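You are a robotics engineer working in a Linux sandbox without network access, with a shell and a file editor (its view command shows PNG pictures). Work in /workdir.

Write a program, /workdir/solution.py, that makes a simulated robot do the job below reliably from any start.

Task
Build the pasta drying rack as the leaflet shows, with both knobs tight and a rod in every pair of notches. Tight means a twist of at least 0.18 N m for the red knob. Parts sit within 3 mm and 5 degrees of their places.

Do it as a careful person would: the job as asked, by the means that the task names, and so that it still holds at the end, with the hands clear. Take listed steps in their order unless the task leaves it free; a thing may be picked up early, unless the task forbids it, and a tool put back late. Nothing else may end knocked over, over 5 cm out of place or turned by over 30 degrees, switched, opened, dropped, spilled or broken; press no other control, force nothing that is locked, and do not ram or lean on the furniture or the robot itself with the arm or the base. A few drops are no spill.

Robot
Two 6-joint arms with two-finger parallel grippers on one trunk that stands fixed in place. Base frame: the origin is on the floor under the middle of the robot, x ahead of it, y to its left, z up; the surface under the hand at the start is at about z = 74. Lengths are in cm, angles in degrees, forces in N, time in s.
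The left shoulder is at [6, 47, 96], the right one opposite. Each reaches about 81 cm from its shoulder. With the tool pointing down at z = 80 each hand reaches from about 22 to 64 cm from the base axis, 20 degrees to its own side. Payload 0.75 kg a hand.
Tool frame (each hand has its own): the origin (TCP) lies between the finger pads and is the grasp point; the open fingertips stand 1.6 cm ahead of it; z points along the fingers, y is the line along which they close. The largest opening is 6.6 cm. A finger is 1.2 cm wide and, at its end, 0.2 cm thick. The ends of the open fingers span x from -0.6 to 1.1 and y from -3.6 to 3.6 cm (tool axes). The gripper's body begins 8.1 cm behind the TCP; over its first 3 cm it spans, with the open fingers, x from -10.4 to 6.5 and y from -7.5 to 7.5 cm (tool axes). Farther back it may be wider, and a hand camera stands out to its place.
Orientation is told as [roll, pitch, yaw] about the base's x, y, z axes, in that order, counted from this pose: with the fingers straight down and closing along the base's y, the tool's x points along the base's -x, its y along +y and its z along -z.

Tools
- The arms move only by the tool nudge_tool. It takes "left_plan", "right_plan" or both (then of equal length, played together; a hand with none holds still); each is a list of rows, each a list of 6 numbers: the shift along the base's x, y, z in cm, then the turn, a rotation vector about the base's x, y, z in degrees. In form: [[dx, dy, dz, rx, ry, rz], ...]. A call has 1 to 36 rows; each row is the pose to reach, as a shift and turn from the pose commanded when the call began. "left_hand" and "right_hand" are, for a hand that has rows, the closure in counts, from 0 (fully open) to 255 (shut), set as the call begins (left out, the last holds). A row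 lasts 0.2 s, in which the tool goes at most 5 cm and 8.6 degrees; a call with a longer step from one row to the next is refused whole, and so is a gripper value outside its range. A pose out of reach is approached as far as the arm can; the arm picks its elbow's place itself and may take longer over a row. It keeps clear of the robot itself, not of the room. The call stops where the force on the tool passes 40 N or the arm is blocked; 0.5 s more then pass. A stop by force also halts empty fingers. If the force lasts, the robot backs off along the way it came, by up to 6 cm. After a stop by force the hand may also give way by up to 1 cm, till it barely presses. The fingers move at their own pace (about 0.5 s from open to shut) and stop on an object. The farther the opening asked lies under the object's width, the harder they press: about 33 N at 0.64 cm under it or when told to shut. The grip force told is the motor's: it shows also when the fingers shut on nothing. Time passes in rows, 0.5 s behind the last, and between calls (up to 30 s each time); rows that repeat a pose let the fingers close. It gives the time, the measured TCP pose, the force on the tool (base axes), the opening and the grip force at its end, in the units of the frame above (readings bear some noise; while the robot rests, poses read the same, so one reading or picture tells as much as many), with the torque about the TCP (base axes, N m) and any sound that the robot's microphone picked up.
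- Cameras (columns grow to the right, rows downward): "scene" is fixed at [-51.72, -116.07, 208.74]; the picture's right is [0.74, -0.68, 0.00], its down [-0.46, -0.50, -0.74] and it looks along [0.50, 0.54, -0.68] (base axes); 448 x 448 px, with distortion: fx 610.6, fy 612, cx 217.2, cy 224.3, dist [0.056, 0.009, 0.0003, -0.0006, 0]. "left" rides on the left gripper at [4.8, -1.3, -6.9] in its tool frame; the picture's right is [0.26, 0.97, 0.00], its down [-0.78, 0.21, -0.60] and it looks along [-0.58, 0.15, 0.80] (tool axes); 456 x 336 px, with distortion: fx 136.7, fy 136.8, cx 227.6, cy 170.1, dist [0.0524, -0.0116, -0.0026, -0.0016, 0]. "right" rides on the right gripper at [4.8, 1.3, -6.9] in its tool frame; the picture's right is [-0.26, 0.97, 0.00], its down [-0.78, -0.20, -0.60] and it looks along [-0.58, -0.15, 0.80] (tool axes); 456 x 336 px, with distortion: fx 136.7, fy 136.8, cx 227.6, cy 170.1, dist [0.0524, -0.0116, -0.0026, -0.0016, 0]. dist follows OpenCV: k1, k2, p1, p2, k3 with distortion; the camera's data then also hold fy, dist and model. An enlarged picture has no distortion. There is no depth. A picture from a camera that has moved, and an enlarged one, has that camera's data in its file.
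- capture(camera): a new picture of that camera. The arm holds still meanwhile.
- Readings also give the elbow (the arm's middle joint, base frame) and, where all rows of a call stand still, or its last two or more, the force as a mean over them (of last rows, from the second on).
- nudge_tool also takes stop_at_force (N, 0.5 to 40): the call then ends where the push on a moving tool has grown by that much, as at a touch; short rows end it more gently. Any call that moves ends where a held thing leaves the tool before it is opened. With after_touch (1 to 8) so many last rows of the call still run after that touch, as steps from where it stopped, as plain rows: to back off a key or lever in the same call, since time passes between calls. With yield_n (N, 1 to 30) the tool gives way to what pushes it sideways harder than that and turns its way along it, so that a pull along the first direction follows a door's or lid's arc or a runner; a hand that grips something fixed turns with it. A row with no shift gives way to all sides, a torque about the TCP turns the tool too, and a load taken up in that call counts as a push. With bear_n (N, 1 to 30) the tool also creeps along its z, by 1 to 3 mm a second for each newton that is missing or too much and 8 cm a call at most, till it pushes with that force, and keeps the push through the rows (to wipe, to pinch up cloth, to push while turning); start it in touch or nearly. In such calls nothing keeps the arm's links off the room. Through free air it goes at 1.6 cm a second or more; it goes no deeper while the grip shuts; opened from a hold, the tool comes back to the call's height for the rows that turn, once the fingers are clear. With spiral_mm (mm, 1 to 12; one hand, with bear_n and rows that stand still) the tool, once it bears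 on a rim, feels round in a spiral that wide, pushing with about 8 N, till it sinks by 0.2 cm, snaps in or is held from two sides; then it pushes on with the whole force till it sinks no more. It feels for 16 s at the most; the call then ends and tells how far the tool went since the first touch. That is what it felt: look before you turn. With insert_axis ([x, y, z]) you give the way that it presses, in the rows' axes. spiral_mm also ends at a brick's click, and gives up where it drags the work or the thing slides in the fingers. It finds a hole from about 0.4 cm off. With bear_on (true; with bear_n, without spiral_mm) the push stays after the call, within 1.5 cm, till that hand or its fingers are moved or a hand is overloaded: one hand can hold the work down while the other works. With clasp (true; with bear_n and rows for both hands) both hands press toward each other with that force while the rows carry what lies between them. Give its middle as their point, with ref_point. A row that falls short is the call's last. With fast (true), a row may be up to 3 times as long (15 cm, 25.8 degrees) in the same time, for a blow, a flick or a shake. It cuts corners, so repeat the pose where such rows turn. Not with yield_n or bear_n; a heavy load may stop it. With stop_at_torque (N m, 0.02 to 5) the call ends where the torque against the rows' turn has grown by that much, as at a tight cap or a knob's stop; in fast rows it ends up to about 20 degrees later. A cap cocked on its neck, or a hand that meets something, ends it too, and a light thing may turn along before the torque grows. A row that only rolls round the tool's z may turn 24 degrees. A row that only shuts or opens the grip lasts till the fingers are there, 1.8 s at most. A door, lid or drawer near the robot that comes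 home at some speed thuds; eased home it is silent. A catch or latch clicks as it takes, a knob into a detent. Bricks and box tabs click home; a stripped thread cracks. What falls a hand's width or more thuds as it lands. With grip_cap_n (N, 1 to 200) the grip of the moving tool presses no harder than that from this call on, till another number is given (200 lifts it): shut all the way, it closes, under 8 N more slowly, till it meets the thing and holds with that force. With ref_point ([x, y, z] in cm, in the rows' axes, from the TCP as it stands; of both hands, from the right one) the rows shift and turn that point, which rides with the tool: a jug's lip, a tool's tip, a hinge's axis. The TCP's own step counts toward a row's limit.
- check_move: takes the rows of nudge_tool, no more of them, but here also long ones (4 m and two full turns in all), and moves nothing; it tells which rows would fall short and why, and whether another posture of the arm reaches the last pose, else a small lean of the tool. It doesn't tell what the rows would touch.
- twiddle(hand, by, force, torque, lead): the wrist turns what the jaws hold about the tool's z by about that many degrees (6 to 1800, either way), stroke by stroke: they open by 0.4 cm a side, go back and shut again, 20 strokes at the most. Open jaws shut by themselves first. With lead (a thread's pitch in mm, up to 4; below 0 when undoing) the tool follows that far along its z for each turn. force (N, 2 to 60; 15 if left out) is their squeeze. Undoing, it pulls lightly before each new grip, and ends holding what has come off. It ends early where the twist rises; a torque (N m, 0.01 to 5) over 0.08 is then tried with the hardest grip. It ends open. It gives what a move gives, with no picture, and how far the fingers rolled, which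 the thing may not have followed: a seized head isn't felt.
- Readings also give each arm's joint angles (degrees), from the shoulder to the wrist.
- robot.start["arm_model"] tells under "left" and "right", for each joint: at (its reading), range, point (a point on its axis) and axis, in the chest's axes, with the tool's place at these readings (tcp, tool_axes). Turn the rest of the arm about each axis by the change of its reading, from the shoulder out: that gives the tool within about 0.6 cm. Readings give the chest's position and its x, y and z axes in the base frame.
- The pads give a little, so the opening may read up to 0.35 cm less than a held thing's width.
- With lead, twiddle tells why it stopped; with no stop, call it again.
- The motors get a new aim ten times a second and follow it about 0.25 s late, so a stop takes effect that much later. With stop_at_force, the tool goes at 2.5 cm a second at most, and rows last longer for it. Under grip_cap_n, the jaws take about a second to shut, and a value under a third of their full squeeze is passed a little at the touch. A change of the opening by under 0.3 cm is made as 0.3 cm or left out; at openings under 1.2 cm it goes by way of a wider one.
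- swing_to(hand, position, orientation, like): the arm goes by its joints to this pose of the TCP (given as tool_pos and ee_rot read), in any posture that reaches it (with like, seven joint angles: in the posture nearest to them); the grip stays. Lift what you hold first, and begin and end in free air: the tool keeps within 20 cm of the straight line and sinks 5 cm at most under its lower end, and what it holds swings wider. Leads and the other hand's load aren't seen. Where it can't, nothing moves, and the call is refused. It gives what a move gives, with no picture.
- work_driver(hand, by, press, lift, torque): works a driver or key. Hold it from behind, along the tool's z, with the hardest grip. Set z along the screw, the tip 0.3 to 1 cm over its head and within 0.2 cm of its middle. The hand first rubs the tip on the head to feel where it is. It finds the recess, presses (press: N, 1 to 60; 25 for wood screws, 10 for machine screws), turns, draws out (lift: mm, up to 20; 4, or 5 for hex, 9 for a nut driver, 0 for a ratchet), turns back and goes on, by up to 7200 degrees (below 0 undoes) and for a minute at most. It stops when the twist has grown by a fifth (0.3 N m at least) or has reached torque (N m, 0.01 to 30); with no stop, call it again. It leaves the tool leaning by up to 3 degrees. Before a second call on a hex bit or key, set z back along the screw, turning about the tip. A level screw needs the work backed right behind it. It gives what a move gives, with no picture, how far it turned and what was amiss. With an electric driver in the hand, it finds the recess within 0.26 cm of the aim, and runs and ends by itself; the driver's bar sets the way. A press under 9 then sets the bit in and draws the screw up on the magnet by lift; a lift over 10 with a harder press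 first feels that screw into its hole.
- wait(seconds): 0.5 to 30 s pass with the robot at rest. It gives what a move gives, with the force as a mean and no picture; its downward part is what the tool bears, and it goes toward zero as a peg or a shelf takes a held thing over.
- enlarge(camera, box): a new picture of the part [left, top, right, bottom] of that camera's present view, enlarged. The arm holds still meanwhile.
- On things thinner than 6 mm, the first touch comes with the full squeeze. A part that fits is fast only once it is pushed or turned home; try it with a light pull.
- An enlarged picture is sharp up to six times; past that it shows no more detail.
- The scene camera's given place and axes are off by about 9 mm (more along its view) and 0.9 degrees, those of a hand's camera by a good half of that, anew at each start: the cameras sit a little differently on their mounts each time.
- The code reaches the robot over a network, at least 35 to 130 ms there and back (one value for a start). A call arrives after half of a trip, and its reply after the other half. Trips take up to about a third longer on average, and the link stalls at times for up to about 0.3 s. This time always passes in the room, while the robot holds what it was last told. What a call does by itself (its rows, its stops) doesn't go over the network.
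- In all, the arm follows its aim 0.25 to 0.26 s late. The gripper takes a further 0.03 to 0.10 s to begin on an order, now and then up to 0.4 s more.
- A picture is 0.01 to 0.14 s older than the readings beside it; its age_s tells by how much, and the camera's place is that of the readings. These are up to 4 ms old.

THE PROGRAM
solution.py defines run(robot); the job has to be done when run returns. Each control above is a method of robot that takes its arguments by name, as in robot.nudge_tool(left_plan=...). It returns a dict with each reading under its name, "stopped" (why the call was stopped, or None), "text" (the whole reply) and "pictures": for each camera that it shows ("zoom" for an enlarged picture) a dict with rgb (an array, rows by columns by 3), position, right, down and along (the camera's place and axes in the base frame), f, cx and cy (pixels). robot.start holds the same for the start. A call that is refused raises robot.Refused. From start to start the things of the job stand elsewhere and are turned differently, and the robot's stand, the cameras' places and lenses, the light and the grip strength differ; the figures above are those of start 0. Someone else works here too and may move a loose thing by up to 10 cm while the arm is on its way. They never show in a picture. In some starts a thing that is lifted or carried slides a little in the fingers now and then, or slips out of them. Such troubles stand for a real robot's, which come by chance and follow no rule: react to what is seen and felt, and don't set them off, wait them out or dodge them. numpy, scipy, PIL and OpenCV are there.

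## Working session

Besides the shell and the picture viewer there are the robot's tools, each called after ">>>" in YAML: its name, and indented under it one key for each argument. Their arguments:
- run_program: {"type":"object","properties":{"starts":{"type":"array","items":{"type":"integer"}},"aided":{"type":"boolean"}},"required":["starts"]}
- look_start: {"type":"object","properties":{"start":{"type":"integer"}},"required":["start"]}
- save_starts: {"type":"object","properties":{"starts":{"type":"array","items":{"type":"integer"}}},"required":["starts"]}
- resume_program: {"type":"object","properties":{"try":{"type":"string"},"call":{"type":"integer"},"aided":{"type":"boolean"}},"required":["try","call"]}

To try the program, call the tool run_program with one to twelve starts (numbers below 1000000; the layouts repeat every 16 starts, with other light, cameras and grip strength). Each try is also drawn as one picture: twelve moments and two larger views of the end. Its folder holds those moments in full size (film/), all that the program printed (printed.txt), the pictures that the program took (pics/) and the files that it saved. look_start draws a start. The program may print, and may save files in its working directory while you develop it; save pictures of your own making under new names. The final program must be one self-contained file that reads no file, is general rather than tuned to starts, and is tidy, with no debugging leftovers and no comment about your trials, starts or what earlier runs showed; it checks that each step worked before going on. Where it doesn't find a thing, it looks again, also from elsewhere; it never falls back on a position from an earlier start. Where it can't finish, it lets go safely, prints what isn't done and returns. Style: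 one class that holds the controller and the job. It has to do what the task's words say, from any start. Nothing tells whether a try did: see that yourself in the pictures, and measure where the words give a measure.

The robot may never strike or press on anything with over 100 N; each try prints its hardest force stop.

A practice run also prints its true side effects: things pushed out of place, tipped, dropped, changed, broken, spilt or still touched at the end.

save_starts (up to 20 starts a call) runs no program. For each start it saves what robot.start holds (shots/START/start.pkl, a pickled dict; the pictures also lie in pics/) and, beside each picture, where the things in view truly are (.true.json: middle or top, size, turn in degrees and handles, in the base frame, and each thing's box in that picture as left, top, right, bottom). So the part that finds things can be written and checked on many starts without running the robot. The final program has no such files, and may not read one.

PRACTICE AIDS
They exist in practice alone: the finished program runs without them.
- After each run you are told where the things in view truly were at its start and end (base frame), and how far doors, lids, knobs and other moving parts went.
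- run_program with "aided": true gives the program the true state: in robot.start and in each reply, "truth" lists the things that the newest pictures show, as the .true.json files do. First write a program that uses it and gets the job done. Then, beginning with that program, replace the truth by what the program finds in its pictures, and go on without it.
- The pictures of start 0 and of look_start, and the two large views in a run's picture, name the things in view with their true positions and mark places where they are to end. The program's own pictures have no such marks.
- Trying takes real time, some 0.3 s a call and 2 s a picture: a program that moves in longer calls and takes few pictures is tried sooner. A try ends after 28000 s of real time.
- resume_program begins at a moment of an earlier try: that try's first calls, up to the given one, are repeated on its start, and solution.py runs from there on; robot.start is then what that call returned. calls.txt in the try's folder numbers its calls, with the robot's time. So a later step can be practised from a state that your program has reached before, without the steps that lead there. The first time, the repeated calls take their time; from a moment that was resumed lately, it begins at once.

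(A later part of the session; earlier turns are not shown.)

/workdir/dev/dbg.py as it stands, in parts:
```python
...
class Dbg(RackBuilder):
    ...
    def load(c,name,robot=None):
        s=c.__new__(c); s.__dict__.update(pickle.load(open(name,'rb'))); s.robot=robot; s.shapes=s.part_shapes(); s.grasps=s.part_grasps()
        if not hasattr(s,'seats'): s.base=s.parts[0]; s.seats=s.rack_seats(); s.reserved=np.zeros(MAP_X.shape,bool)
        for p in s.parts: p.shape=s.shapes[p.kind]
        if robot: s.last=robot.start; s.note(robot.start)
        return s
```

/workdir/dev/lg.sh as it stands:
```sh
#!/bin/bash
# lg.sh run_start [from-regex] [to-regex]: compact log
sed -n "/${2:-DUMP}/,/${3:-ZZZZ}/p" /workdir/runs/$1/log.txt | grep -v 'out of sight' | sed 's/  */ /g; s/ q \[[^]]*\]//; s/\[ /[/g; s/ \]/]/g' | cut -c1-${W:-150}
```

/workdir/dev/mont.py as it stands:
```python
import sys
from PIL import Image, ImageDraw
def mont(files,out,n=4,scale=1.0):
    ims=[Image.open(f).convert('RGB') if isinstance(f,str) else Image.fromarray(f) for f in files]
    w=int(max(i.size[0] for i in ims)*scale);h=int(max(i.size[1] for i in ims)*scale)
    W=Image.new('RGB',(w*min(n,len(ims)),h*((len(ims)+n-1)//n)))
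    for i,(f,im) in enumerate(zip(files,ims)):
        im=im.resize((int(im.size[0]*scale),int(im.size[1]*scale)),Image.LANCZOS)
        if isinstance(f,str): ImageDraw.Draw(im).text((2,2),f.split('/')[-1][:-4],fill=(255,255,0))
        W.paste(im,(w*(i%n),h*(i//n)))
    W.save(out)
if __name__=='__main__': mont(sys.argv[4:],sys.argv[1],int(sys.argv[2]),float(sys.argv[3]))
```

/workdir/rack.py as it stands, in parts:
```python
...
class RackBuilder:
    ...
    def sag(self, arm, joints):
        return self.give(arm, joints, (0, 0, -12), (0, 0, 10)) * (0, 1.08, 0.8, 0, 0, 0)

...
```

```bash
cd /workdir; cat src/i_grasp.py src/j_site.py
```

```text
    # ------------------------------------------------------------------ grasping

    @staticmethod
    def part_grasps():
        """Ways to hold each kind of part, as tool poses in its frame. From `final` ones it can be fitted."""
        def ways(frames, stations, depth, width, play, cost=0.0, final=False, yaws=(0, 180), pitches=(-20, 0, 20)):
            return [(frame @ shift(x, 0, -depth) @ spin("z", yaw) @ spin("y", pitch) @ TOOL_DOWN @ shift(*-FINGERTIP),
                     width, width + play, cost + abs(pitch) / 40, final)
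                    for frame in np.reshape(frames, (-1, 4, 4)) for x in stations for yaw in yaws for pitch in pitches]

        round_rod, round_post = SYMMETRY["rod"] @ spin("y", -90), SYMMETRY["upright"] @ spin("y", -90)
        round_bearer = shift(z=0.9) @ spin("x", (0, 180, 90, 270))
        round_knob = spin("z", np.arange(0, 180, 30)) @ shift(z=1.1)
        knob_sides = spin("z", np.arange(0, 360, 30)) @ shift(z=1.0) @ spin("y", 90)
        halves, walls = spin("z", (0, 180)), (-10.2, -7.4, -4.6, 4.6, 7.4, 10.2)
        table = {
            "base": ways(halves @ shift(0, 5.45, 3.05), (0,), 0.42, 0.6, 2.2, pitches=(-10, 0, 10))
            + ways(halves @ shift(13.3, 0, BASE_TOP) @ spin("z", 90), (0,), 0.9, 1.47, 1.6, 1, pitches=(-20, -10, 0, 10, 20)),
            "tray": ways(halves @ shift(0, -4.9, 1.8), (-3.8,), 1.15, 0.2, 2.4, 0, True, yaws=(0,))
            + ways(halves @ shift(0, 4.9, 1.8), (-3.8,), 1.15, 0.2, 2.4, 4, True, yaws=(0,))
            + ways(halves @ shift(8.9, 0, 1.8) @ spin("z", 90), (0,), 1.15, 0.2, 2.4, 5),
            "upright": ways(round_post, (3.7,), 0.7, 2.6, 2.0, 0, True, yaws=(0,), pitches=(21, 27))
            + ways(round_post, (4.3,), 0.7, 2.6, 2.0, 2, True, yaws=(0,), pitches=(15, 21))
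            + ways(round_post, (2.5, 8.5, 14.5), 0.7, 2.6, 2.0, 1),
            "bearer": ways(halves @ round_bearer[0], (1,), 0.55, 2.6, 2.0, 0, True, yaws=(0,))
            + ways(halves @ round_bearer[0], (1,), 0.0, 2.6, 2.0, 1, True, yaws=(0,))
            + ways(round_bearer[:2], walls, 0.6, 2.6, 2.0, 2) + ways(round_bearer[2:], (-1.7, 1.7, *walls), 0.8, 1.8, 2.0, 2),
            "knob": ways(round_knob, (0,), 0.6, 3.0, 2.0, 0, True, pitches=(0,))
            + ways(round_knob, (0,), 0.6, 3.0, 2.0, 1, pitches=(-20, 20))
            + ways(round_knob @ spin("x", 180), (0,), 0.3, 3.0, 2.0, 2) + ways(knob_sides, (0,), 0.5, 3.0, 2.0, 2),
            "rod": ways(round_rod, (-7.3,), 1.0, 1.0, 1.6, 0, True, yaws=(0,))
            + ways(round_rod, (-7.3,), 0.52, 1.0, 1.6, 2, True, yaws=(0,))
            + ways(round_rod, (-3.5, 0), 1.0, 1.0, 1.6, 1) + ways(round_rod, (-11.7,), 1.0, 1.0, 1.6, 1.5)
            + ways(round_rod, (-11.7, -3.5, 0), 0.52, 1.0, 1.6, 3)}
        names = ("poses", "width", "opening", "cost", "final")
        return {kind: SimpleNamespace(**dict(zip(names, map(np.array, zip(*rows))))) for kind, rows in table.items()}

    def reframe(self, part, change):
        """Describes a symmetric part by an equivalent pose."""
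        matrix = np.eye(len(self.cov))
        matrix[part.slot, part.slot] = adjoint(invert(change))
        part.pose, self.cov = part.pose @ change, matrix @ self.cov @ matrix.T

    def level(self, part):
        """Turns the frame of a lying round part about its axis until its x points up."""
        up = self.where(part)[2]
        if part.kind in ("rod", "knob") and abs(up[2]) < 0.7:
            self.reframe(part, turn("z", np.arctan2(up[1], up[0])))

    def pickings(self, arm, kind, pose, obstacles):
        """What each grasp costs for taking a part from where it lies; inf if it can't be done."""
        grasps = self.grasps[kind]
        poses, cost = pose @ grasps.poses, np.full(len(grasps.cost), np.inf)
        index = np.flatnonzero(poses[:, 2, 2] < -0.4)
        poses = poses[index]
        cost[index] = self.rate(arm, [poses @ shift(z=-APPROACH), poses, shift(z=5) @ poses], grasps.opening[index], obstacles)[1]
        cost[index] += 6 * (1 + poses[:, 2, 2])
        return cost + grasps.cost

    def placings(self, arm, kind, target, holds, obstacles):
        """For each hold: cost, approach joints and symmetry of the best way to put a part at a target."""
        poses = (target @ SYMMETRY[kind] @ holds[:, None]).reshape(-1, 4, 4)
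        cost, joints = np.full(len(poses), np.inf), np.zeros((len(poses), 6))
        index = np.flatnonzero(poses[:, 2, 2] < -0.15)
        poses = poses[index]
        stages, cost[index] = self.rate(arm, [shift(z=4) @ poses, poses, poses @ shift(z=-APPROACH)],
                                        self.grasps[kind].width.max() + RELEASE, obstacles)
        cost[index] += 3 * (1 + poses[:, 2, 2]) + 0.3 * np.abs(stages[0, :, 5])
        joints[index] = stages[0]
        best = cost.reshape(len(holds), -1).argmin(1)
        flat = best + len(SYMMETRY[kind]) * np.arange(len(holds))
        return cost[flat], joints[flat], SYMMETRY[kind][best]

    def meeting(self, giver, kind, hold, wanted):
        """Plans a handover to a grasp of finite `wanted` cost: the giver's joints and the grasp, or None."""
        taker, grasps = self.other(giver), self.grasps[kind]
        ours, theirs = [self.hand_spheres(arm, grasps.opening.max()) for arm in (giver, taker)]
        index = self.random.permutation(np.flatnonzero(np.isfinite(wanted)))[:150]
        holds = invert(hold) @ grasps.poses[index]
        room = np.min([np.linalg.norm(carry(shift(z=a) @ holds @ shift(z=-b), theirs[:, :3])[:, :, None] - ours[:, :3], axis=-1)
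                       - theirs[:, 3:] - ours[:, 3] for a, b in ((0, 0), (3, 0), (0, 3), (0, 6))], (0, 2, 3))
        price = wanted[index] + 4 * np.exp(-room.clip(0))
        keep = [i for i in np.argsort(price) if room[i] > 0.35][:40]
        if not keep:
            return None
        side = np.sign(SHOULDER[giver.name][1])
        x, y, z, yaw, lean, roll = self.random.uniform((26, -8, 90, -10, 0, -180), (42, 20, 108, 120, 100, 180), (900, 6)).T
        poses = upright_tool(x, side * y, z, -side * yaw, lean) @ spin("z", roll)
        joints, cost = self.postures(giver, [poses, poses @ shift(z=-APPROACH)])
        cost += 0.4 * np.abs(joints[0, :, 5]) + (z - 90) / 20
        best = np.argsort(cost)[:200]
        goals = (poses[best, None] @ holds[keep]).reshape(-1, 4, 4)
        answers, extra = self.postures(taker, [goals @ shift(z=-APPROACH), goals])
        total = (cost[best, None] + price[keep]).ravel() + extra + 0.4 * np.abs(answers[0, :, 5])
        obstacles = self.obstacles()
        for choice in np.argsort(total)[:min(150, np.isfinite(total).sum())]:
            give, take = joints[:, best[choice // len(keep)]], answers[:, choice]
            centre = self.forward(giver.name, give[0]) @ invert(hold)
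            ends = carry(centre, np.linspace(*HULLS[kind][:2], 12))
            (a, a_radii), (b, b_radii) = self.body(giver, give[0], 3, False), self.body(taker, take[1], 3, False)
            apart = np.linalg.norm(a[:, None] - b, axis=-1) - a_radii[:, None] - b_radii
            free = [self.clearance(arm, q, 3, obstacles, False, False)[0].min() for arm, q in ((giver, give), (taker, take))]
            free += [self.room(ends, obstacles).min() - 3, apart[-10:].min(), apart[:, -10:].min()]
            if min(free) > 2.5:
                return give[0], index[keep[choice % len(keep)]]
        return None

    def close_on(self, arm, part, index):
        """Goes to a part, finds it anew and shuts the fingers on it by one of its grasps."""
        grasps = self.grasps[part.kind]
        goal = self.where(part) @ grasps.poses[index]
        self.travel(arm, self.postures(arm, [goal[None] @ shift(z=-APPROACH), goal[None]])[0][0, 0], grasps.opening[index])
        for back in (APPROACH, 2.5 + (grasps.width[index] > 1.5)):
            self.settle(arm, goal @ shift(z=-back), tolerance=(0.3, 0.3, 0.8), degrees=2, tries=2)
            if not self.track(self.photograph(arm), part, (0.1, 0.1, 0.03 if part.kind == "rod" else 0.002), (0.03, 0.03, 0.5)):
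                self.mislay(part, "is not where it was")
            goal = self.where(part) @ grasps.poses[index]
        self.glide(arm, goal, 0.4)
        self.settle(arm, goal, tolerance=(0.3, 0.3, 0.15), degrees=2, tries=1)
        self.set_fingers(arm, 0)
        if not -0.5 < arm.opening - grasps.width[index] < 0.35:
            self.set_fingers(arm, grasps.opening[index])
            self.glide(arm, goal @ shift(z=-APPROACH))
            self.mislay(part, "could not be gripped")

    def mislay(self, part, reason):
        """Gives up on a part's pose; a part in a hand is measured there instead."""
        if part.parent not in self.arms:
            part.lost = True
        raise RuntimeError(f"{part.name} {reason}")

    def take_up(self, arm, part, index):
        """Notes that a part now rides in a hand, centred between the fingers."""
        hold, nominal = self.relation(arm, part)[0], self.grasps[part.kind].poses[index]
        miss = to_twist(invert(nominal) @ hold) * (1, 0, 1, 0, 1, 0)
        self.put(part, arm, invert(nominal @ to_pose(miss)), 0.01, 0.01)
        self.loosen(part, (0.25, 0.06, 0.25), (3, 3, 1.5), self.where(arm))
        arm.load, arm.grasp = part, index

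    def in_hand(self, arm):
        """Measures the load in the fingers, allowing for some slip, and returns the picture."""
        part, view = arm.load, self.photograph(arm)
        if not self.track(view, part, (0.05, 0.006, 0.05), (0.3, 0.7, 0.12), self.where(arm)):
            raise RuntimeError(f"{part.name} does not show in the {arm.name} hand")
        return view

    def pick(self, arm, part, index):
        if arm.load:
            self.lay_aside(arm, self.where(self.base))
        self.withdraw(self.other(arm))
        self.close_on(arm, part, index)
        self.take_up(arm, part, index)
        self.raise_by(arm, 6)
        self.in_hand(arm)

    def hand_over(self, giver, joints, index):
        part, taker = giver.load, self.other(giver)
        self.withdraw(taker)
        self.travel(giver, joints)
        self.in_hand(giver)
        self.close_on(taker, part, index)
        self.take_up(taker, part, index)
        self.release(giver, 2.0)
        self.withdraw(giver)
        self.in_hand(taker)

    def release(self, arm, play=RELEASE):
        """Opens the fingers a little and draws them back."""
        arm.load = None
        self.set_fingers(arm, arm.opening + play)
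        self.glide(arm, self.where(arm) @ shift(z=-APPROACH))

    # ------------------------------------------------------------------ bringing parts to where they are needed

    def parking_place(self, arm, part, hold, site):
        """Where an arm can lay a part so that the right hand can take it later: its pose and the joints, or None."""
        _, half_length, half_width, lying = LYING[part.kind]
        others = [p for p in self.parts if not p.lost and p is not part and p.parent not in self.arms]
        taken = self.covered(others, 0) | self.reserved | ~self.table | (self.to_rest == 0) | (self.to_leaflet < 3)
        room = cv2.distanceTransform((~taken).astype(np.uint8), cv2.DIST_L2, 5) * CELL
        x, y, yaw = np.mgrid[22:73:1.5, -85:10:1.5, 0:360:15 if half_length > 2 else 360].reshape(3, -1)
        spots = shift(x, y, TABLE_Z) @ spin("z", yaw)
        spots = spots[self.lookup(room, spots[:, :3, 3]) > 2 + half_width]
        footprint = np.array([(a, b, 0) for a in np.linspace(-1, 1, 11) for b in (-1, 0, 1)]) * (half_length, half_width, 0)
        free = self.lookup(room, carry(spots, footprint))
        spots, free = spots[free.min(1) > 2.4], free[free.min(1) > 2.4]
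        flat = lying[0] @ SYMMETRY[part.kind]
        poses = spots @ flat[np.argmin((flat @ hold)[:, 2, 2])]
        if not len(poses):
            return None
        cost = self.postures(arm, [poses @ hold])[1] + 0.4 * free.mean(1) + 30 * np.exp(-free.min(1))
        cost += np.abs(np.linalg.norm((spots[:, :3, 3] - SHOULDER["right"])[:, :2], axis=1) - 40) / 10
        order = list(PART_COUNTS)
        later = [(p.kind, self.where(p)) for p in others if order.index(p.kind) >= order.index(part.kind)]
        later += self.rack_obstacles(site, part.kind)
        for _ in range(40):
            choice = cost.argmin()
            if not np.isfinite(cost[choice]):
                break
            pose = poses[choice]
            price, joints, symmetry = self.placings(arm, part.kind, pose, hold[None], self.obstacles(part))
            if price[0] < 7 and self.pickings(self.right, part.kind, pose, later)[self.grasps[part.kind].final].min() < 6:
                return pose @ symmetry[0], joints[0]
            cost[np.linalg.norm((poses - pose) * (10, 10, 10, 1), axis=(1, 2)) < 4.5] = np.inf
        return None

    def lay_down(self, arm, pose, joints):
        part = arm.load
        self.withdraw(self.other(arm))
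        self.travel(arm, joints)
        self.in_hand(arm)
        self.glide(arm, shift(z=0.8) @ pose @ invert(part.pose), 0.4)
        self.glide(arm, shift(z=-0.1) @ pose @ invert(part.pose), 0.3, free=False)
        self.put(part, None, advance(pose, gap(pose, self.where(part)) * (1, 1, 0, 0, 0, 1)), (0.3, 0.3, 0.01), (0.03, 0.03, 2))
        self.release(arm, 2.0)
        self.measure(self.photograph(arm), part)

    def lay_aside(self, arm, site):
        place = self.parking_place(arm, arm.load, invert(arm.load.pose), site)
        if not place:
            raise RuntimeError(f"there is no room to lay {arm.load.name} aside")
        self.lay_down(arm, *place)

    def fetch(self, part, wanted, site):
        """Gets a part into the right hand by a grasp of finite `wanted` cost, regrasping if need be."""
        grasps = self.grasps[part.kind]
        for _ in range(7):
            holder = part.parent if part.parent in self.arms else None
            if holder is self.right and np.isfinite(wanted[holder.grasp]):
                return
            if holder is None:
                self.pick(*self.best_pick(part, wanted))
                continue
            plan = holder is self.left and self.meeting(holder, part.kind, invert(part.pose), wanted)
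            place = not plan and part.kind != "rod" and self.parking_place(holder, part, invert(part.pose), site)
            if place:
                self.lay_down(holder, *place)
                continue
            for _ in range(0 if plan else 8):
                plan = self.meeting(holder, part.kind, invert(part.pose), grasps.cost + 6 * self.random.random(len(wanted)))
                if plan and (holder is self.left or self.meeting(self.left, part.kind, grasps.poses[plan[1]], wanted)):
                    break
            if not plan:
                break
            self.hand_over(holder, *plan)
        raise RuntimeError(f"{part.name} could not be brought into the right hand")

    def best_pick(self, part, wanted):
        """The arm, part and grasp with which to start fetching a part."""
        self.level(part)
        right, left = [self.pickings(arm, part.kind, self.where(part), self.obstacles(part)) for arm in self.arms]
        if np.isfinite(right + wanted).any():
            return self.right, part, np.argmin(right + wanted)
        if part.kind == "rod" or not np.isfinite(right).any():
            for index in np.argsort(left)[:min(12, np.isfinite(left).sum())]:
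                if self.meeting(self.left, part.kind, self.grasps[part.kind].poses[index], wanted):
                    return self.left, part, index
        if not np.isfinite([right, left]).any():
            self.mislay(part, "is out of reach")
        return (self.right, part, right.argmin()) if np.isfinite(right).any() else (self.left, part, left.argmin())
    # ------------------------------------------------------------------ the rack's site

    def rack_seats(self):
        """The places of the parts on the base, in the leaflet's order, and the seats that each rests on."""
        def seat(kind, pose, *on):
            return SimpleNamespace(kind=kind, pose=pose, on=on or [ground], part=None)

        ground, top = SimpleNamespace(pose=np.eye(4), part=self.base), BASE_TOP + POST_LENGTH
        uprights = [seat("upright", shift(x, 0, BASE_TOP)) for x in (SOCKET_X, -SOCKET_X)]
        bearers = [seat("bearer", post.pose @ shift(z=POST_LENGTH) @ spin("z", 90), post) for post in uprights]
        knobs = [seat("knob", post.pose @ shift(z=POST_LENGTH + BEARER_TOP), post) for post in uprights]
        rods = [seat("rod", shift(0, y, top + NOTCH_FLOOR + ROD_RADIUS) @ spin("y", 90), *bearers) for y in NOTCHES]
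        return [seat("tray", shift(z=BASE_TOP)), *uprights, *bearers, *knobs, *rods]

    def rack_obstacles(self, site, kind):
        """The base at a site, and what stands on it by the time that a kind is fetched. Bearers count as walls."""
        order = list(PART_COUNTS)
        return [("base", site)] + [(seat.kind, shift(z=z) @ site @ seat.pose) for seat in self.seats
                                   if order.index(seat.kind) <= order.index(kind) and seat.kind != "rod"
                                   for z in ((-10, -5, 0, 6) if seat.kind == "bearer" else (0,))]

    def wanted(self, seat, target, obstacles):
        """What each grasp costs for fitting a part at a seat; inf if it won't do."""
        grasps = self.grasps[seat.kind]
        cost = np.full(len(grasps.cost), np.inf)
        cost[grasps.final] = self.placings(self.right, seat.kind, target, grasps.poses[grasps.final], obstacles)[0]
        return cost + grasps.cost

    def site_cost(self, site):
        """How awkward it is for the right arm to build the rack with the base at a site."""
        hulls = [("base", site)] + [(seat.kind, site @ seat.pose) for seat in self.seats]
        return sum(self.wanted(seat, hulls[i + 1][1], hulls[:min(i + 1, 8)]).min()
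                   for i, seat in enumerate(self.seats) if seat.kind != "rod" or abs(seat.pose[1, 3]) > 11)

    @staticmethod
    def between(start, sites, shares):
        """Poses on the table at shares of the way from a start to one or more sites."""
        shares = np.reshape(shares, (-1,) + (1,) * (sites.ndim - 2))
        x, y = [start[i, 3] + shares * (sites[..., i, 3] - start[i, 3]) for i in (0, 1)]
        angle = np.arctan2(sites[..., :2, 0] @ start[:2, 1], sites[..., :2, 0] @ start[:2, 0])
        return shift(x, y, TABLE_Z) @ turn("z", np.arctan2(start[1, 0], start[0, 0]) + shares * angle)

    def in_the_way(self, sites):
        """The loose parts, and for each of them the sites that the base can't slide to past it."""
        rim = np.array([(x, y, 1) for x in np.linspace(-14, 14, 13) for y in np.linspace(-6.5, 6.5, 6)])
        points = carry(self.between(self.where(self.base), sites, np.linspace(0, 1, 9)), rim)
        loose = [part for part in self.parts[1:] if not part.lost and not part.seat]
        edge = cv2.distanceTransform(self.table.astype(np.uint8), cv2.DIST_L2, 5) * CELL
        gaps = [self.to_hull(part.kind, self.where(part), points) for part in loose]
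        gaps = np.array(gaps + [self.lookup(layer, points) for layer in (self.to_rest, self.to_leaflet, edge)]).min(-1)
        blocked = (gaps.min(1) < np.minimum(gaps[:, 0] - 0.4, 2)) | (gaps[:, -1] < 2.5)
        return loose, blocked[:-3], blocked[-3:].any(0)

    def to_park(self, site):
        """The parts that lie in the base's way, or that could not be taken once the rack stands at a site."""
        loose, blocked, _ = self.in_the_way(site[None])
        return [part for part, blocks in zip(loose, blocked[:, 0]) if blocks or part.kind != "rod" and not np.isfinite(
            self.pickings(self.right, part.kind, self.where(part), self.rack_obstacles(site, part.kind))).any()]

    def choose_site(self):
        """A place for the base where the right hand can stand straight over both studs."""
        start = self.where(self.base)
        x, y, angle = np.mgrid[26:54:2, -56:0:2, -60:61:12].reshape(3, -1)
        sites = shift(x, y, TABLE_Z) @ turn("z", np.arctan2(start[1, 0], start[0, 0]) + np.radians(angle))
        sockets = carry(sites, np.array([(SOCKET_X, 0, 0), (-SOCKET_X, 0, 0)]))
        distance = np.linalg.norm((sockets - SHOULDER["right"])[..., :2], axis=-1)
        keep = (distance.max(1) < 51.5) & (distance.min(1) > 28)
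        sites, effort = sites[keep], (np.hypot(x - start[0, 3], y - start[1, 3]) / 8 + np.abs(angle) / 25)[keep]
        loose, blocked, barred = self.in_the_way(sites)
        rough = effort + np.array([2.5 + 10 * (part.kind == "rod") for part in loose]) @ blocked + 1000 * barred
        for _ in range(12):
            choices = []
            while len(choices) < 5 and rough.min() < 1000:
                site, cost = sites[rough.argmin()], rough.min() - 2.5 * blocked[:, rough.argmin()].sum()
                rough[np.linalg.norm((sites - site) * (10, 10, 10, 1), axis=(1, 2)) < 3.2] = 1000
                choices.append((cost + self.site_cost(site) + 2.5 * len(self.to_park(site)), site))
            for cost, site in sorted(choices, key=lambda choice: choice[0]):
                if cost < np.inf and self.can_clear(site):
                    return site
        raise RuntimeError("there is no room for the rack within reach")

    def can_clear(self, site):
        """Reserves the base's way to a site, and tries out in thought whether all parts in it can be laid aside."""
        self.reserved = self.under([("base", pose) for pose in self.between(self.where(self.base), site, np.linspace(0, 1, 9))], 0.5)
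        parts = self.to_park(site)
        poses = [part.pose for part in parts]
        try:
            for part in parts:
                arm, index = self.parking_grasp(part)
                place = self.parking_place(arm, part, self.grasps[part.kind].poses[index], site)
                if not place:
                    return False
                part.pose = place[0]
            return True
        finally:
            for part, pose in zip(parts, poses):
                part.pose = pose

    def parking_grasp(self, part):
        costs = np.array([self.pickings(arm, part.kind, self.where(part), self.obstacles(part)) for arm in self.arms])
        hand, index = np.unravel_index(np.argmin(costs + [[0], [20]]), costs.shape)
        return self.arms[hand], index

    def park(self, part, site):
        arm, index = self.parking_grasp(part)
        self.pick(arm, part, index)
        self.lay_aside(arm, site)

    def slide_base(self, site):
        """Pinches a rail or a socket's wall and slides the base toward a site, as far as one grasp allows."""
        base, start, obstacles = self.base, self.where(self.base), self.obstacles(self.base)
        for share in (1, 0.7, 0.4):
            way = self.between(start, site, np.linspace(0, share, 4))
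            costs = np.array([np.max([self.pickings(arm, "base", pose, obstacles) for pose in way], 0) for arm in self.arms])
            if np.isfinite(costs).any():
                break
        else:
            raise RuntimeError("the base is out of reach")
        hand, index = np.unravel_index(costs.argmin(), costs.shape)
        arm = self.arms[hand]
        self.withdraw(self.other(arm))
        self.close_on(arm, base, index)
        level, way = self.where(arm), gap(start, way[-1])
        count = int(max(np.linalg.norm(way[:2]) / 4, abs(way[5]) / 0.18)) + 1

        def flat(pose, step):
            return advance(pose, step * (1, 1, 0, 0, 0, 1))

        for goal in self.between(start, site, share * np.r_[np.linspace(0, 1, count + 1)[1:], 1]):
            before = flat(level, gap(level, self.where(arm)))
            self.glide(arm, flat(base.pose, gap(base.pose, goal)) @ invert(base.pose) @ before, 0.35, free=False)
            base.pose = flat(level, gap(level, self.where(arm))) @ invert(before) @ base.pose
            self.loosen(base, (0.2, 0.2, 0.02), (0.1, 0.1, 5), shift(*before[:3, 3]))
            if arm.opening < 0.25 or not self.measure(self.photograph(arm), base):
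                break
        self.glide(arm, self.where(arm), free=False)
        self.release(arm)
        self.put(base, None, self.between(base.pose, base.pose, 0)[0], (0.8, 0.8, 0.01), (0.03, 0.03, 3))
        if not self.measure(self.look_over(arm, self.middle(base), 20), base):
            self.mislay(base, "is not where it was slid")

    def prepare_site(self):
        """Step 1: clears a site in the right arm's reach and slides the base there."""
        for _ in range(4):
            here = self.where(self.base)
            if self.site_cost(here) < SITE_LIMIT and not self.to_park(here):
                self.reserved = self.covered([self.base], 0.5)
                return
            site = here if self.site_cost(here) < SITE_LIMIT and self.can_clear(here) else self.choose_site()
            for part in self.to_park(site):
                self.park(part, site)
            if site is not here:
                self.slide_base(site)
        raise RuntimeError("the base could not be brought within reach")
```

```bash
cd /workdir; grep -n -E 'SETBACK|FILL|DUMP' runs/013_start15/log.txt | cut -c1-170; W=220 dev/lg.sh 013_start15 'FILL knob' 'SETBACK'| head -90
```

```text
93:[20 19s] DUMP stock.pkl call 20
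156:[69 93s] DUMP f00.pkl call 69
157:[69 93s] FILL tray
185:[89 116s] FILLED tray 1 [ 0.04 -0.03 -0.18  1.03  0.38  0.22]
186:[89 116s] DUMP f01.pkl call 89
187:[89 116s] FILL upright
224:[117 149s] FILLED upright 2 [ 0.21  0.15  0.02  0.38 -0.76  0.06]
225:[117 149s] DUMP f02.pkl call 117
226:[117 149s] FILL upright
259:[140 176s] FILLED upright 1 [ 0.08  0.03  0.05  0.08 -0.23 -0.01]
260:[140 176s] DUMP f03.pkl call 140
261:[140 176s] FILL bearer
319:[176 220s] FILLED bearer 1 [ 0.02 -0.06  0.07 -0.44  0.7  -0.26]
320:[176 220s] DUMP f04.pkl call 176
321:[176 220s] FILL bearer
360:[202 250s] FILLED bearer 2 [ 0.05 -0.02 -0.08  0.15 -0.39  0.05]
361:[202 250s] DUMP f05.pkl call 202
362:[202 250s] FILL knob
470:[261 311s] SETBACK knob 2 does not go in ['build', 'fill', 'fit_part']
472:[262 314s] FILL knob
570:[315 368s] SETBACK knob 2 does not go in ['build', 'fill', 'fit_part']
572:[316 371s] FILL knob
624:[345 400s] SETBACK knob 2 does not show in the right hand ['build', 'fill', 'fit_part', 'look_at_seat', 'in_hand']
626:[346 404s] FILL knob
630:[349 408s] SETBACK knob 2 does not show in the right hand ['build', 'fill', 'fit_part', 'look_at_seat', 'in_hand']
632:[350 412s] FILL knob
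636:[353 417s] SETBACK knob 2 does not show in the right hand ['build', 'fill', 'fit_part', 'look_at_seat', 'in_hand']
638:[354 420s] FILL knob
642:[357 425s] SETBACK knob 2 does not show in the right hand ['build', 'fill', 'fit_part', 'look_at_seat', 'in_hand']
[202 250s] FILL knob
[202 250s] GRASP right knob 2 0
[203 253s] drive right 32 3.4s at [29.62 -51.64 82.28] miss [0.01 -0.33 -0.32 0.16 0.49 0.12] F [6.1, -1.1, -3.5] o 4.96
[204 254s] drive right 1 0.8s at [29.39 -52.04 81.8] miss [0.24 0.06 0.17 -0.05 -0.5 -0.05] F [-4.4, 1.5, 1.6] o 4.96
[204 254s] settled True [0.26 0.06 0.16 -0.05 -0.5 -0.05]
[205 254s] v 59 knob 2 OK q=0.71/0.44 n=63 d [-0.04 0.06 -0.02 0.01 -0.03 -0.01]
[206 255s] drive right 2 1.4s at [29.61 -52.07 79.45] miss [-0.01 0.15 0.01 -0.04 -0.17 0.48] F [1.5, -0.4, 3.5] o 4.96
[206 255s] settled True [-0. 0.15 0.01 -0.04 -0.17 0.48]
[207 255s] v 60 knob 2 OK q=0.63/0.31 n=73 d [0.01 -0.02 -0. 0. -0.04 -0.]
[208 257s] drive right 3 1.5s at [29.41 -51.94 76.] miss [0.19 0. -0.04 -0.19 -0.18 -0.67] F [1.0, 0.5, 3.0] o 4.96
[208 257s] settled True [0.2 0. -0.04 -0.19 -0.18 -0.67]
[209 258s] gripped 2.86
[210 260s] drive right 5 1.5s at [29.72 -51.87 82.17] miss [-0.19 -0.1 -0.18 0.35 0.63 0.23] F [-0.1, -0.4, -5.1] o 2.86
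[211 260s] v 61 knob 2 OK q=0.61/0.44 n=69 d [0.2 -0.06 -0.11 -0.87 -1.57 0.05]
[212 264s] drive right 43 4.5s at [37.15 -5.83 100.72] miss [-0.31 0.12 0.64 1.46 -0.87 -0.61] F [-6.9, -8.2, -3.1] o 2.86
[213 265s] drive right 2 1.2s at [38.2 -7.64 99.26] miss [-0.14 -0.25 -0.04 0.19 -0.26 0.16] F [9.1, 11.1, 2.9] o 2.86
[214 265s] v 62 knob 2 OK q=0.74/0.50 n=53 d [-0.03 0.01 -0.03 0.08 0.33 0.01]
[214 265s] v 62 bearer 1 OK q=0.80/0.65 n=135 d [-0.03 0.06 -0.01 -0.14 0.17 -0.11]
[214 265s] v 62 upright 1 OK q=0.87/0.50 n=23 d [-0. -0.03 -0. -0.04 0. 0.02]
[214 265s] v 62 upright 2 OK q=0.73/0.50 n=63 d [-0.03 0.01 0.03 -0.1 -0.06 0.01]
[214 265s] v 62 tray 1 OK q=0.85/0.50 n=55 d [0.04 0.02 -0.03 0.03 -0.08 -0.]
[214 265s] v 62 base 1 OK q=0.87/0.50 n=76 d [0.04 -0.06 -0.01 -0.09 -0.07 -0.03]
[215 267s] drive right 2 1.5s at [37.03 -5.73 99.83] miss [-0.19 -0.05 -1.15 -0.81 0.54 0.02] F [-6.7, -9.0, -2.7] o 2.86
[216 268s] drive right 1 1.1s at [37.02 -5.69 99.51] miss [-0.18 -0.09 -0.83 -0.66 0.72 0.11] F [1.7, 0.1, 3.3] o 2.86
[216 268s] settled False [-0.2 -0.11 -0.83 -0.66 0.72 0.11]
[217 268s] v 63 knob 2 OK q=0.78/0.50 n=63 d [-0.02 0.01 -0.05 0.03 0.01 0.01]
[217 268s] v 63 bearer 1 OK q=0.83/0.55 n=119 d [0. 0.02 0.09 -0.18 0.26 -0.01]
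[217 268s] v 63 upright 1 OK q=0.87/0.50 n=34 d [-0. -0.02 0. -0.04 0.01 0.01]
[217 268s] v 63 tray 1 OK q=0.88/0.50 n=46 d [-0. 0.03 0. 0.04 0.01 -0.03]
[217 268s] v 63 base 1 OK q=0.87/0.51 n=70 d [-0.07 -0.06 0. -0.07 0.05 -0.01]
[218 269s] drive right 1 1.4s at [36.99 -5.73 98.77] miss [-0.13 -0.07 -0.1 0.17 -0.16 0.14] F [-6.6, -7.3, -2.7] o 2.86
[219 270s] drive right 1 0.8s at [36.78 -5.56 99.07] miss [0.09 -0.25 -0.39 -0.16 0.05 -0.05] F [2.1, 2.8, -3.0] o 2.86
[220 271s] drive right 1 0.9s at [36.94 -5.67 99.63] miss [-0.07 -0.14 -0.95 -0.74 0.5 -0.12] F [7.4, 10.0, 2.5] o 2.86
[221 272s] drive right 1 1.0s at [37.03 -5.72 99.55] miss [-0.17 -0.08 -0.87 -0.57 0.63 0.11] F [1.9, 2.1, 3.2] o 2.86
[221 272s] settled False [-0.19 -0.1 -0.87 -0.57 0.63 0.11]
[222 273s] drive right 2 1.3s at [37.15 -5.65 98.22] miss [-0.28 -0.16 -0.84 -0.7 0.6 0.02] F [5.2, 7.6, 11.3] o 2.86
[224 276s] pushed 1.5 [37.15 -5.66 98.22] [2.7, 3.4, 10.2]
[224 276s] LOWERED False [0.31 0.18 0.86 0.97 -0.72 -0.04]
[225 277s] drive right 2 1.1s at [37.27 -5.57 100.48] miss [-0.12 -0.09 -0.54 -0.48 0.01 -0.47] F [-7.0, -8.9, -3.8] o 2.86
[226 278s] drive right 3 1.0s at [38.28 -7.81 99.75] miss [-0.2 -0.18 -0.52 -0.2 0.21 0.14] F [10.3, 10.3, 1.5] o 2.86
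[227 278s] v 64 knob 2 OK q=0.74/0.50 n=62 d [-0.04 0.01 -0.05 0.05 0.48 -0.]
[227 278s] v 64 bearer 1 OK q=0.82/0.56 n=138 d [-0.01 -0.02 0.01 0.09 0.04 -0.07]
[227 278s] v 64 upright 1 OK q=0.87/0.50 n=44 d [-0. -0.02 0. -0.01 0. 0.02]
[227 278s] v 64 upright 2 OK q=0.78/0.50 n=39 d [0.01 0. -0. -0.03 -0.12 0.04]
[227 278s] v 64 tray 1 OK q=0.80/0.50 n=62 d [0.03 0.03 -0.03 0.05 -0.06 0.01]
[227 278s] v 64 base 1 OK q=0.86/0.50 n=80 d [0.06 -0.04 -0. -0.05 -0.07 0.02]
[228 280s] drive right 2 1.7s at [37.02 -5.66 99.78] miss [-0.15 -0.14 -1.1 -0.82 0.88 0.29] F [-6.9, -8.5, -3.4] o 2.86
[229 280s] drive right 1 1.0s at [36.9 -5.63 99.31] miss [-0.03 -0.17 -0.63 -0.76 0.37 -0.11] F [-1.3, -1.4, 1.2] o 2.86
[229 280s] settled False [-0.05 -0.19 -0.64 -0.76 0.37 -0.11]
[230 280s] v 65 knob 2 OK q=0.78/0.50 n=67 d [-0.02 0.01 -0.05 0.05 0.06 0.01]
[230 280s] v 65 bearer 1 OK q=0.83/0.53 n=116 d [0.02 0.02 0.02 -0.01 0.08 -0.04]
[230 280s] v 65 upright 1 OK q=0.87/0.50 n=33 d [-0. 0.01 0. 0.01 0. -0.01]
[230 280s] v 65 tray 1 OK q=0.86/0.50 n=47 d [-0.02 0.03 0.01 0.03 0.04 -0.03]
[230 280s] v 65 base 1 OK q=0.87/0.51 n=74 d [-0.1 -0.02 0.01 -0.02 0.09 0.01]
[231 282s] drive right 1 1.4s at [36.96 -5.77 98.92] miss [-0.09 -0.06 -0.24 -0.22 -0.07 0.13] F [-2.1, -1.7, 1.2] o 2.86
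[232 283s] drive right 1 0.9s at [37.02 -5.81 99.24] miss [-0.15 -0.03 -0.56 -0.09 0.19 0.01] F [-2.1, -3.2, -3.7] o 2.86
[233 284s] drive right 1 0.8s at [36.94 -5.68 99.29] miss [-0.07 -0.15 -0.61 -0.21 0.29 0.04] F [7.9, 9.7, 1.0] o 2.86
[234 284s] drive right 1 0.9s at [36.94 -5.68 99.3] miss [-0.06 -0.16 -0.62 -0.29 0.24 -0.04] F [4.5, 5.6, -0.4] o 2.86
[234 284s] settled False [-0.07 -0.17 -0.62 -0.29 0.24 -0.04]
[235 286s] drive right 2 1.2s at [37.02 -5.66 98.23] miss [-0.14 -0.18 -0.85 -0.51 0.39 -0.14] F [8.8, 11.5, 2.3] o 2.86
[237 288s] pushed 1.5 [36.94 -5.82 98.27] [-1.1, -2.1, -4.5]
[237 288s] LOWERED False [0.08 0.03 0.91 0.42 -0.33 0.12]
[238 289s] drive right 2 1.1s at [36.98 -5.75 100.59] miss [-0.04 -0.07 -0.6 -0.46 0.36 -0.33] F [-5.7, -5.5, -3.6] o 2.86
[239 290s] drive right 3 1.1s at [38.26 -7.84 99.83] miss [-0.17 -0.18 -0.61 -0.56 0.39 0.01] F [3.6, 4.5, -1.1] o 2.86
[240 290s] v 66 knob 2 OK q=0.73/0.50 n=62 d [-0.04 0.01 -0.06 -0. 0.44 -0.]
[240 290s] v 66 bearer 1 OK q=0.82/0.54 n=131 d [-0.01 -0.03 0.01 0.04 0.12 -0.02]
[240 290s] v 66 upright 1 OK q=0.87/0.50 n=43 d [-0. -0.04 -0. -0.05 0. 0.03]
[240 290s] v 66 upright 2 OK q=0.82/0.50 n=61 d [0. -0.01 0.02 -0.04 -0.02 0.]
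[240 290s] v 66 tray 1 OK q=0.82/0.50 n=60 d [0.02 0.02 -0.02 0.02 -0.03 -0.]
[240 290s] v 66 base 1 OK q=0.87/0.50 n=79 d [0.05 -0.04 -0. -0.05 -0.06 0.02]
[241 292s] drive right 2 1.7s at [36.95 -5.56 99.47] miss [-0.09 -0.25 -0.78 -0.83 0.61 0.11] F [-7.5, -9.4, -3.0] o 2.86
[242 293s] drive right 1 1.0s at [37. -5.68 99.24] miss [-0.14 -0.13 -0.55 -0.44 0.22 0.07] F [-1.2, -4.0, 0.9] o 2.86
[242 293s] settled False [-0.14 -0.14 -0.55 -0.44 0.22 0.07]
[243 293s] v 67 knob 2 OK q=0.80/0.50 n=67 d [-0.02 0.01 -0.04 0.04 0.09 0.]
[243 293s] v 67 bearer 1 OK q=0.82/0.53 n=115 d [0.05 -0.01 0.01 -0.05 0.06 0.02]
[243 293s] v 67 upright 1 OK q=0.87/0.50 n=34 d [0. 0.02 -0. 0.02 -0. -0.02]
[243 293s] v 67 tray 1 OK q=0.87/0.50 n=48 d [0.02 0.03 -0.01 0.03 -0.04 -0.05]
[243 293s] v 67 base 1 OK q=0.86/0.51 n=71 d [-0.05 -0. -0. 0.01 0.03 0.01]
[244 294s] drive right 1 1.3s at [37.02 -5.78 99.12] miss [-0.19 -0.06 -0.44 -0.26 0.29 0.16] F [9.2, 10.7, 1.8] o 2.86
[245 295s] drive right 1 0.8s at [36.96 -5.79 99.28] miss [-0.13 -0.05 -0.6 -0.42 0.43 -0.11] F [8.6, 10.2, 1.1] o 2.86
[246 296s] drive right 1 0.9s at [36.8 -5.7 99.11] miss [0.03 -0.14 -0.43 -0.28 0.18 0.02] F [-3.2, -3.9, -0.7] o 2.86
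[247 297s] drive right 1 0.9s at [36.83 -5.7 98.97] miss [-0. -0.14 -0.29 -0.16 0.11 -0.14] F [-2.2, -2.3, -0.3] o 2.86
[247 297s] settled False [-0.01 -0.15 -0.29 -0.16 0.11 -0.14]
[248 298s] drive right 2 1.2s at [36.9 -5.67 98.22] miss [-0.07 -0.17 -0.83 -0.76 0.42 -0.31] F [6.9, 10.4, 5.4] o 2.86
[250 300s] pushed 1.5 [36.82 -5.82 98.25] [-1.4, -2.3, -3.5]
[250 300s] LOWERED False [-0. 0.04 0.88 0.55 -0.26 0.3]
[251 301s] drive right 2 1.1s at [36.89 -5.87 100.47] miss [-0.07 0.05 -0.5 -0.18 0.15 0.02] F [-5.8, -7.5, -3.9] o 2.86
[252 302s] drive right 2 1.0s at [38.3 -7.91 99.59] miss [-0.25 -0.11 -0.36 -0.07 0.28 -0.37] F [9.3, 11.1, 2.8] o 2.86
[253 302s] v 68 knob 2 OK q=0.73/0.50 n=63 d [-0.04 0.01 -0.06 0.01 0.4 0.01]
[253 302s] v 68 bearer 1 OK q=0.82/0.57 n=139 d [-0.02 0.03 0. 0.08 0.07 -0.1]
```

```bash
cd /workdir; grep -h REPLY runs/013_start*/log.txt | cut -c1-400 | sed 's/^\[[^]]*\]//' | sort | uniq -c | sort -rn | head -30; sed -n '/^\[214 /,/^\[224 /p' runs/013_start15/log.txt | grep drive | sed 's/  */ /g' | cut -c1-200
```

```text
      2  REPLY nudge_tool ['stopped in row 4 (right hand): the held thing left the tool; the commanded pose is now the measured one']
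      2  REPLY nudge_tool ['heard: thud']
      1  REPLY twiddle ['heard: thud', 'fingers rolled: 110.0', 'strokes: 2', 'stopped: the grip shut on nothing']
      1  REPLY twiddle ['fingers rolled: 61.0', 'strokes: 2', 'stopped: the grip shut on nothing']
      1  REPLY nudge_tool ['heard: thud, thud, thud']
      1  REPLY nudge_tool ["right hand out of reach, approached as far as the arm can: row 9 (row 9: the arm can't take that pose from this posture; short by 2.0 cm and 7.0 degrees)"]
      1  REPLY nudge_tool ["right hand out of reach, approached as far as the arm can: row 9 (row 9: the arm can't take that pose from this posture; short by 1.2 cm and 2.0 degrees)"]
      1  REPLY nudge_tool ["right hand out of reach, approached as far as the arm can: row 8 (row 8: the arm can't take that pose from this posture; short by 1.6 cm and 4.0 degrees)"]
      1  REPLY nudge_tool ["right hand out of reach, approached as far as the arm can: row 3 (row 3: the arm would meet the robot's body; short by 0.6 cm and 0.0 degrees)"]
      1  REPLY nudge_tool ["right hand out of reach, approached as far as the arm can: row 26 (row 26: the arm would meet the robot's body; short by 0.6 cm and 1.0 degrees)"]
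      1  REPLY nudge_tool ["right hand out of reach, approached as far as the arm can: row 2 (row 2: the arm would meet the robot's body; short by 0.4 cm and 0.0 degrees)"]
      1  REPLY nudge_tool ["right hand out of reach, approached as far as the arm can: row 15 (row 15: the arm can't take that pose from this posture; short by 1.0 cm and 5.0 degrees)"]
      1  REPLY nudge_tool ["right hand out of reach, approached as far as the arm can: row 12 (row 12: the arm can't take that pose from this posture; short by 1.4 cm and 5.0 degrees)"]
      1  REPLY nudge_tool ["right hand out of reach, approached as far as the arm can: row 11 (row 11: the arm can't take that pose from this posture; short by 2.1 cm and 7.0 degrees)"]
      1  REPLY nudge_tool ["right hand out of reach, approached as far as the arm can: row 1 (row 1: the arm would meet the robot's body; short by 2.2 cm and 1.0 degrees)"]
      1  REPLY nudge_tool ["right hand out of reach, approached as far as the arm can: row 1 (row 1: the arm would meet the robot's body; short by 1.7 cm and 1.0 degrees)"]
      1  REPLY nudge_tool ["right hand out of reach, approached as far as the arm can: row 1 (row 1: the arm would meet the robot's body; short by 1.0 cm and 0.0 degrees)"]
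      1  REPLY nudge_tool ["right hand out of reach, approached as far as the arm can: row 1 (row 1: the arm would meet the robot's body; short by 0.9 cm and 0.0 degrees)"]
[215 267s] drive right 2 1.5s at [37.03 -5.73 99.83] miss [-0.19 -0.05 -1.15 -0.81 0.54 0.02] q [ 0.15 0.39 1.51 -0.06 -0.93 0.11] F [-6.7, -9.0, -2.7] o 2.86
[216 268s] drive right 1 1.1s at [37.02 -5.69 99.51] miss [-0.18 -0.09 -0.83 -0.66 0.72 0.11] q [ 0.03 0.36 0.96 0.17 -0.36 -0.08] F [1.7, 0.1, 3.3] o 2.86
[218 269s] drive right 1 1.4s at [36.99 -5.73 98.77] miss [-0.13 -0.07 -0.1 0.17 -0.16 0.14] q [ 0.07 -0.57 1.16 -0.03 -0.82 -0.08] F [-6.6, -7.3, -2.7] o 2.86
[219 270s] drive right 1 0.8s at [36.78 -5.56 99.07] miss [ 0.09 -0.25 -0.39 -0.16 0.05 -0.05] q [-0.23 -0.26 1.19 -0.05 -0.77 -0.19] F [2.1, 2.8, -3.0] o 2.86
[220 271s] drive right 1 0.9s at [36.94 -5.67 99.63] miss [-0.07 -0.14 -0.95 -0.74 0.5 -0.12] q [-0.01 0.34 1.22 -0.05 -0.67 0.1 ] F [7.4, 10.0, 2.5] o 2.86
[221 272s] drive right 1 1.0s at [37.03 -5.72 99.55] miss [-0.17 -0.08 -0.87 -0.57 0.63 0.11] q [ 0.03 0.27 1.2 0.16 -0.63 -0.08] F [1.9, 2.1, 3.2] o 2.86
[222 273s] drive right 2 1.3s at [37.15 -5.65 98.22] miss [-0.28 -0.16 -0.84 -0.7 0.6 0.02] q [ 0.13 0.1 1.42 0.05 -0.6 0.1 ] F [5.2, 7.6, 11.3] o 2.86
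```

```bash
cd /workdir; ls runs/013_start15 | head -100 | tr '\n' ' '; python3 dev/mont.py /tmp/m.png 3 1.0 runs/013_start15/v059.jpg runs/013_start15/v060.jpg runs/013_start15/v061.jpg runs/013_start15/v062.jpg runs/013_start15/v063.jpg runs/013_start15/v064.jpg
```

```text
calls.txt f00.pkl f01.pkl f02.pkl f03.pkl f04.pkl f05.pkl film film.png log.txt pics printed.txt solution.py stock.pkl v001.jpg v002.jpg v003.jpg v004.jpg v005.jpg v006.jpg v007.jpg v008.jpg v009.jpg v010.jpg v011.jpg v012.jpg v013.jpg v014.jpg v015.jpg v016.jpg v017.jpg v018.jpg v019.jpg v020.jpg v021.jpg v022.jpg v023.jpg v024.jpg v025.jpg v026.jpg v027.jpg v028.jpg v029.jpg v030.jpg v031.jpg v032.jpg v033.jpg v034.jpg v035.jpg v036.jpg v037.jpg v038.jpg v039.jpg v040.jpg v041.jpg v042.jpg v043.jpg v044.jpg v045.jpg v046.jpg v047.jpg v048.jpg v049.jpg v050.jpg v051.jpg v052.jpg v053.jpg v054.jpg v055.jpg v056.jpg v057.jpg v058.jpg v059.jpg v060.jpg v061.jpg v062.jpg v063.jpg v064.jpg v065.jpg v066.jpg v067.jpg v068.jpg v069.jpg v070.jpg v071.jpg v072.jpg v073.jpg v074.jpg v075.jpg v076.jpg v077.jpg v078.jpg v079.jpg v080.jpg v081.jpg v082.jpg v083.jpg v084.jpg v085.jpg views.pkl 
```

View /tmp/m.png

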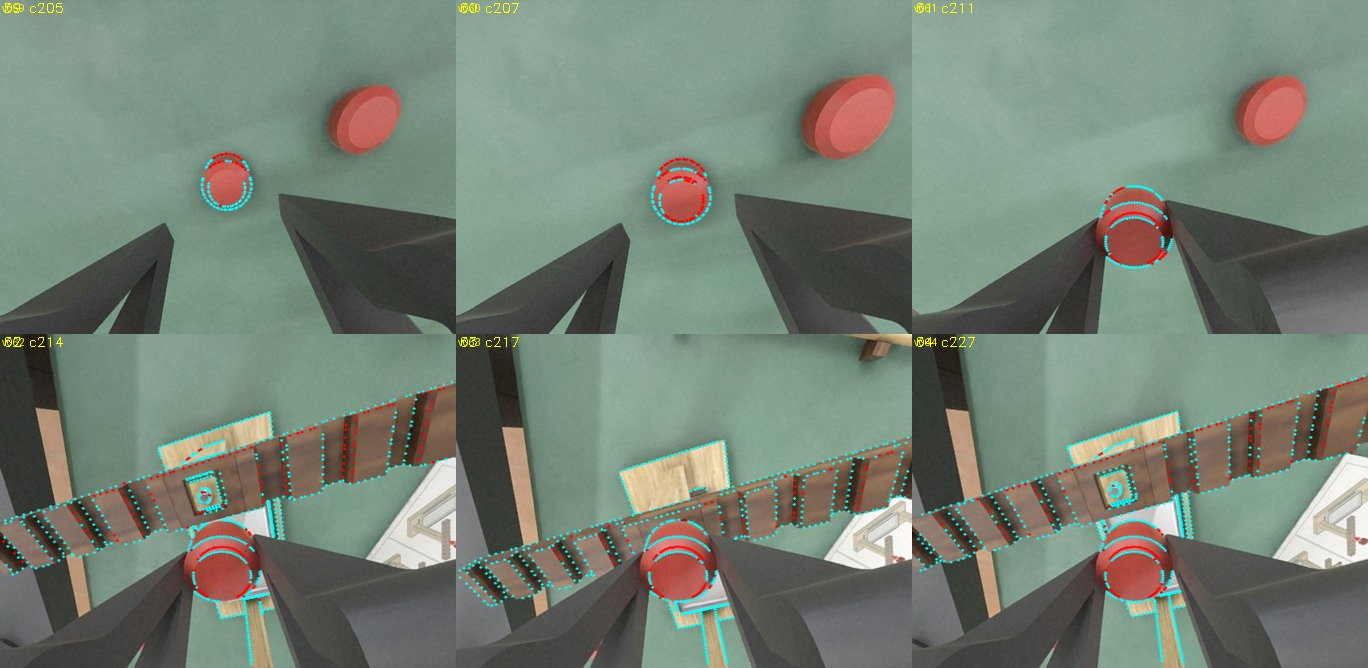

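```bash
cd /workdir; sed -n '212,226p' runs/013_start15/calls.txt | cut -c1-260; python3 - <<'E'
import sys; sys.path.insert(0,'dev')
from dbg import *
for f in ['f01','f02','f03','f04','f05']:
    b=Dbg.load(f'runs/013_start15/{f}.pkl'); a=b.right
    print(f,np.degrees(a.joints),'trim',np.degrees(a.trim),'lag',np.degrees(a.lag),'bias',np.degrees(a.bias),'sag',np.degrees(b.sag(a,a.joints)))
E
```

```text
212 264.2 s nudge_tool
213 265.4 s nudge_tool
214 265.6 s enlarge
215 266.9 s nudge_tool
216 268.0 s nudge_tool
217 268.1 s enlarge
218 269.4 s nudge_tool
219 270.2 s nudge_tool
220 271.1 s nudge_tool
221 272.1 s nudge_tool
222 273.4 s nudge_tool
223 274.9 s nudge_tool
224 275.7 s nudge_tool
225 276.8 s nudge_tool
226 277.8 s nudge_tool
f01 [ 45.8   25.96  95.54   2.    57.85 107.11] trim [-0.09 -0.88  0.54 -0.52 -0.26 -0.07] lag [ 0.12 -0.73 -0.34  0.12  0.2   0.15] bias [ 0.82  0.15  0.11 -2.62  0.2   1.07] sag [ 0.   -1.03 -0.39  0.   -0.   -0.  ]
f02 [ 71.65  30.03 130.03  52.2  -55.62 -16.5 ] trim [-0.12 -0.31  0.41 -0.84 -0.3   0.43] lag [ 0.12 -0.73  0.34  0.12 -0.2   0.15] bias [ 0.81  0.22 -0.04 -2.57  0.32  1.07] sag [ 0.   -0.83 -0.24 -0.   -0.   -0.  ]
f03 [ 24.26  26.86 146.83  -1.17 -64.42  -0.88] trim [-0.67 -0.65  0.55 -0.95 -0.26  0.41] lag [-0.12 -0.73  0.34 -0.12 -0.2  -0.15] bias [ 0.79  0.2  -0.   -2.58  0.35  1.01] sag [ 0.   -0.69 -0.17  0.   -0.   -0.  ]
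f04 [55.17 20.7  71.78 -4.51 72.98 27.13] trim [ 0.3   0.17  0.36  0.52 -0.    0.24] lag [ 0.12 -0.73 -0.34  0.12  0.2  -0.15] bias [ 0.79  0.13 -0.01 -2.51  0.49  1.01] sag [ 0.   -1.12 -0.49 -0.   -0.   -0.  ]
f05 [26.   25.1  63.9   2.82 90.31 -2.56] trim [ 0.3  -0.06  0.81  0.44  0.12  0.27] lag [-0.12 -0.73 -0.34  0.12  0.2   0.15] bias [ 0.75  0.17 -0.06 -2.52  0.5   1.03] sag [ 0.   -1.13 -0.46  0.   -0.    0.  ]
```

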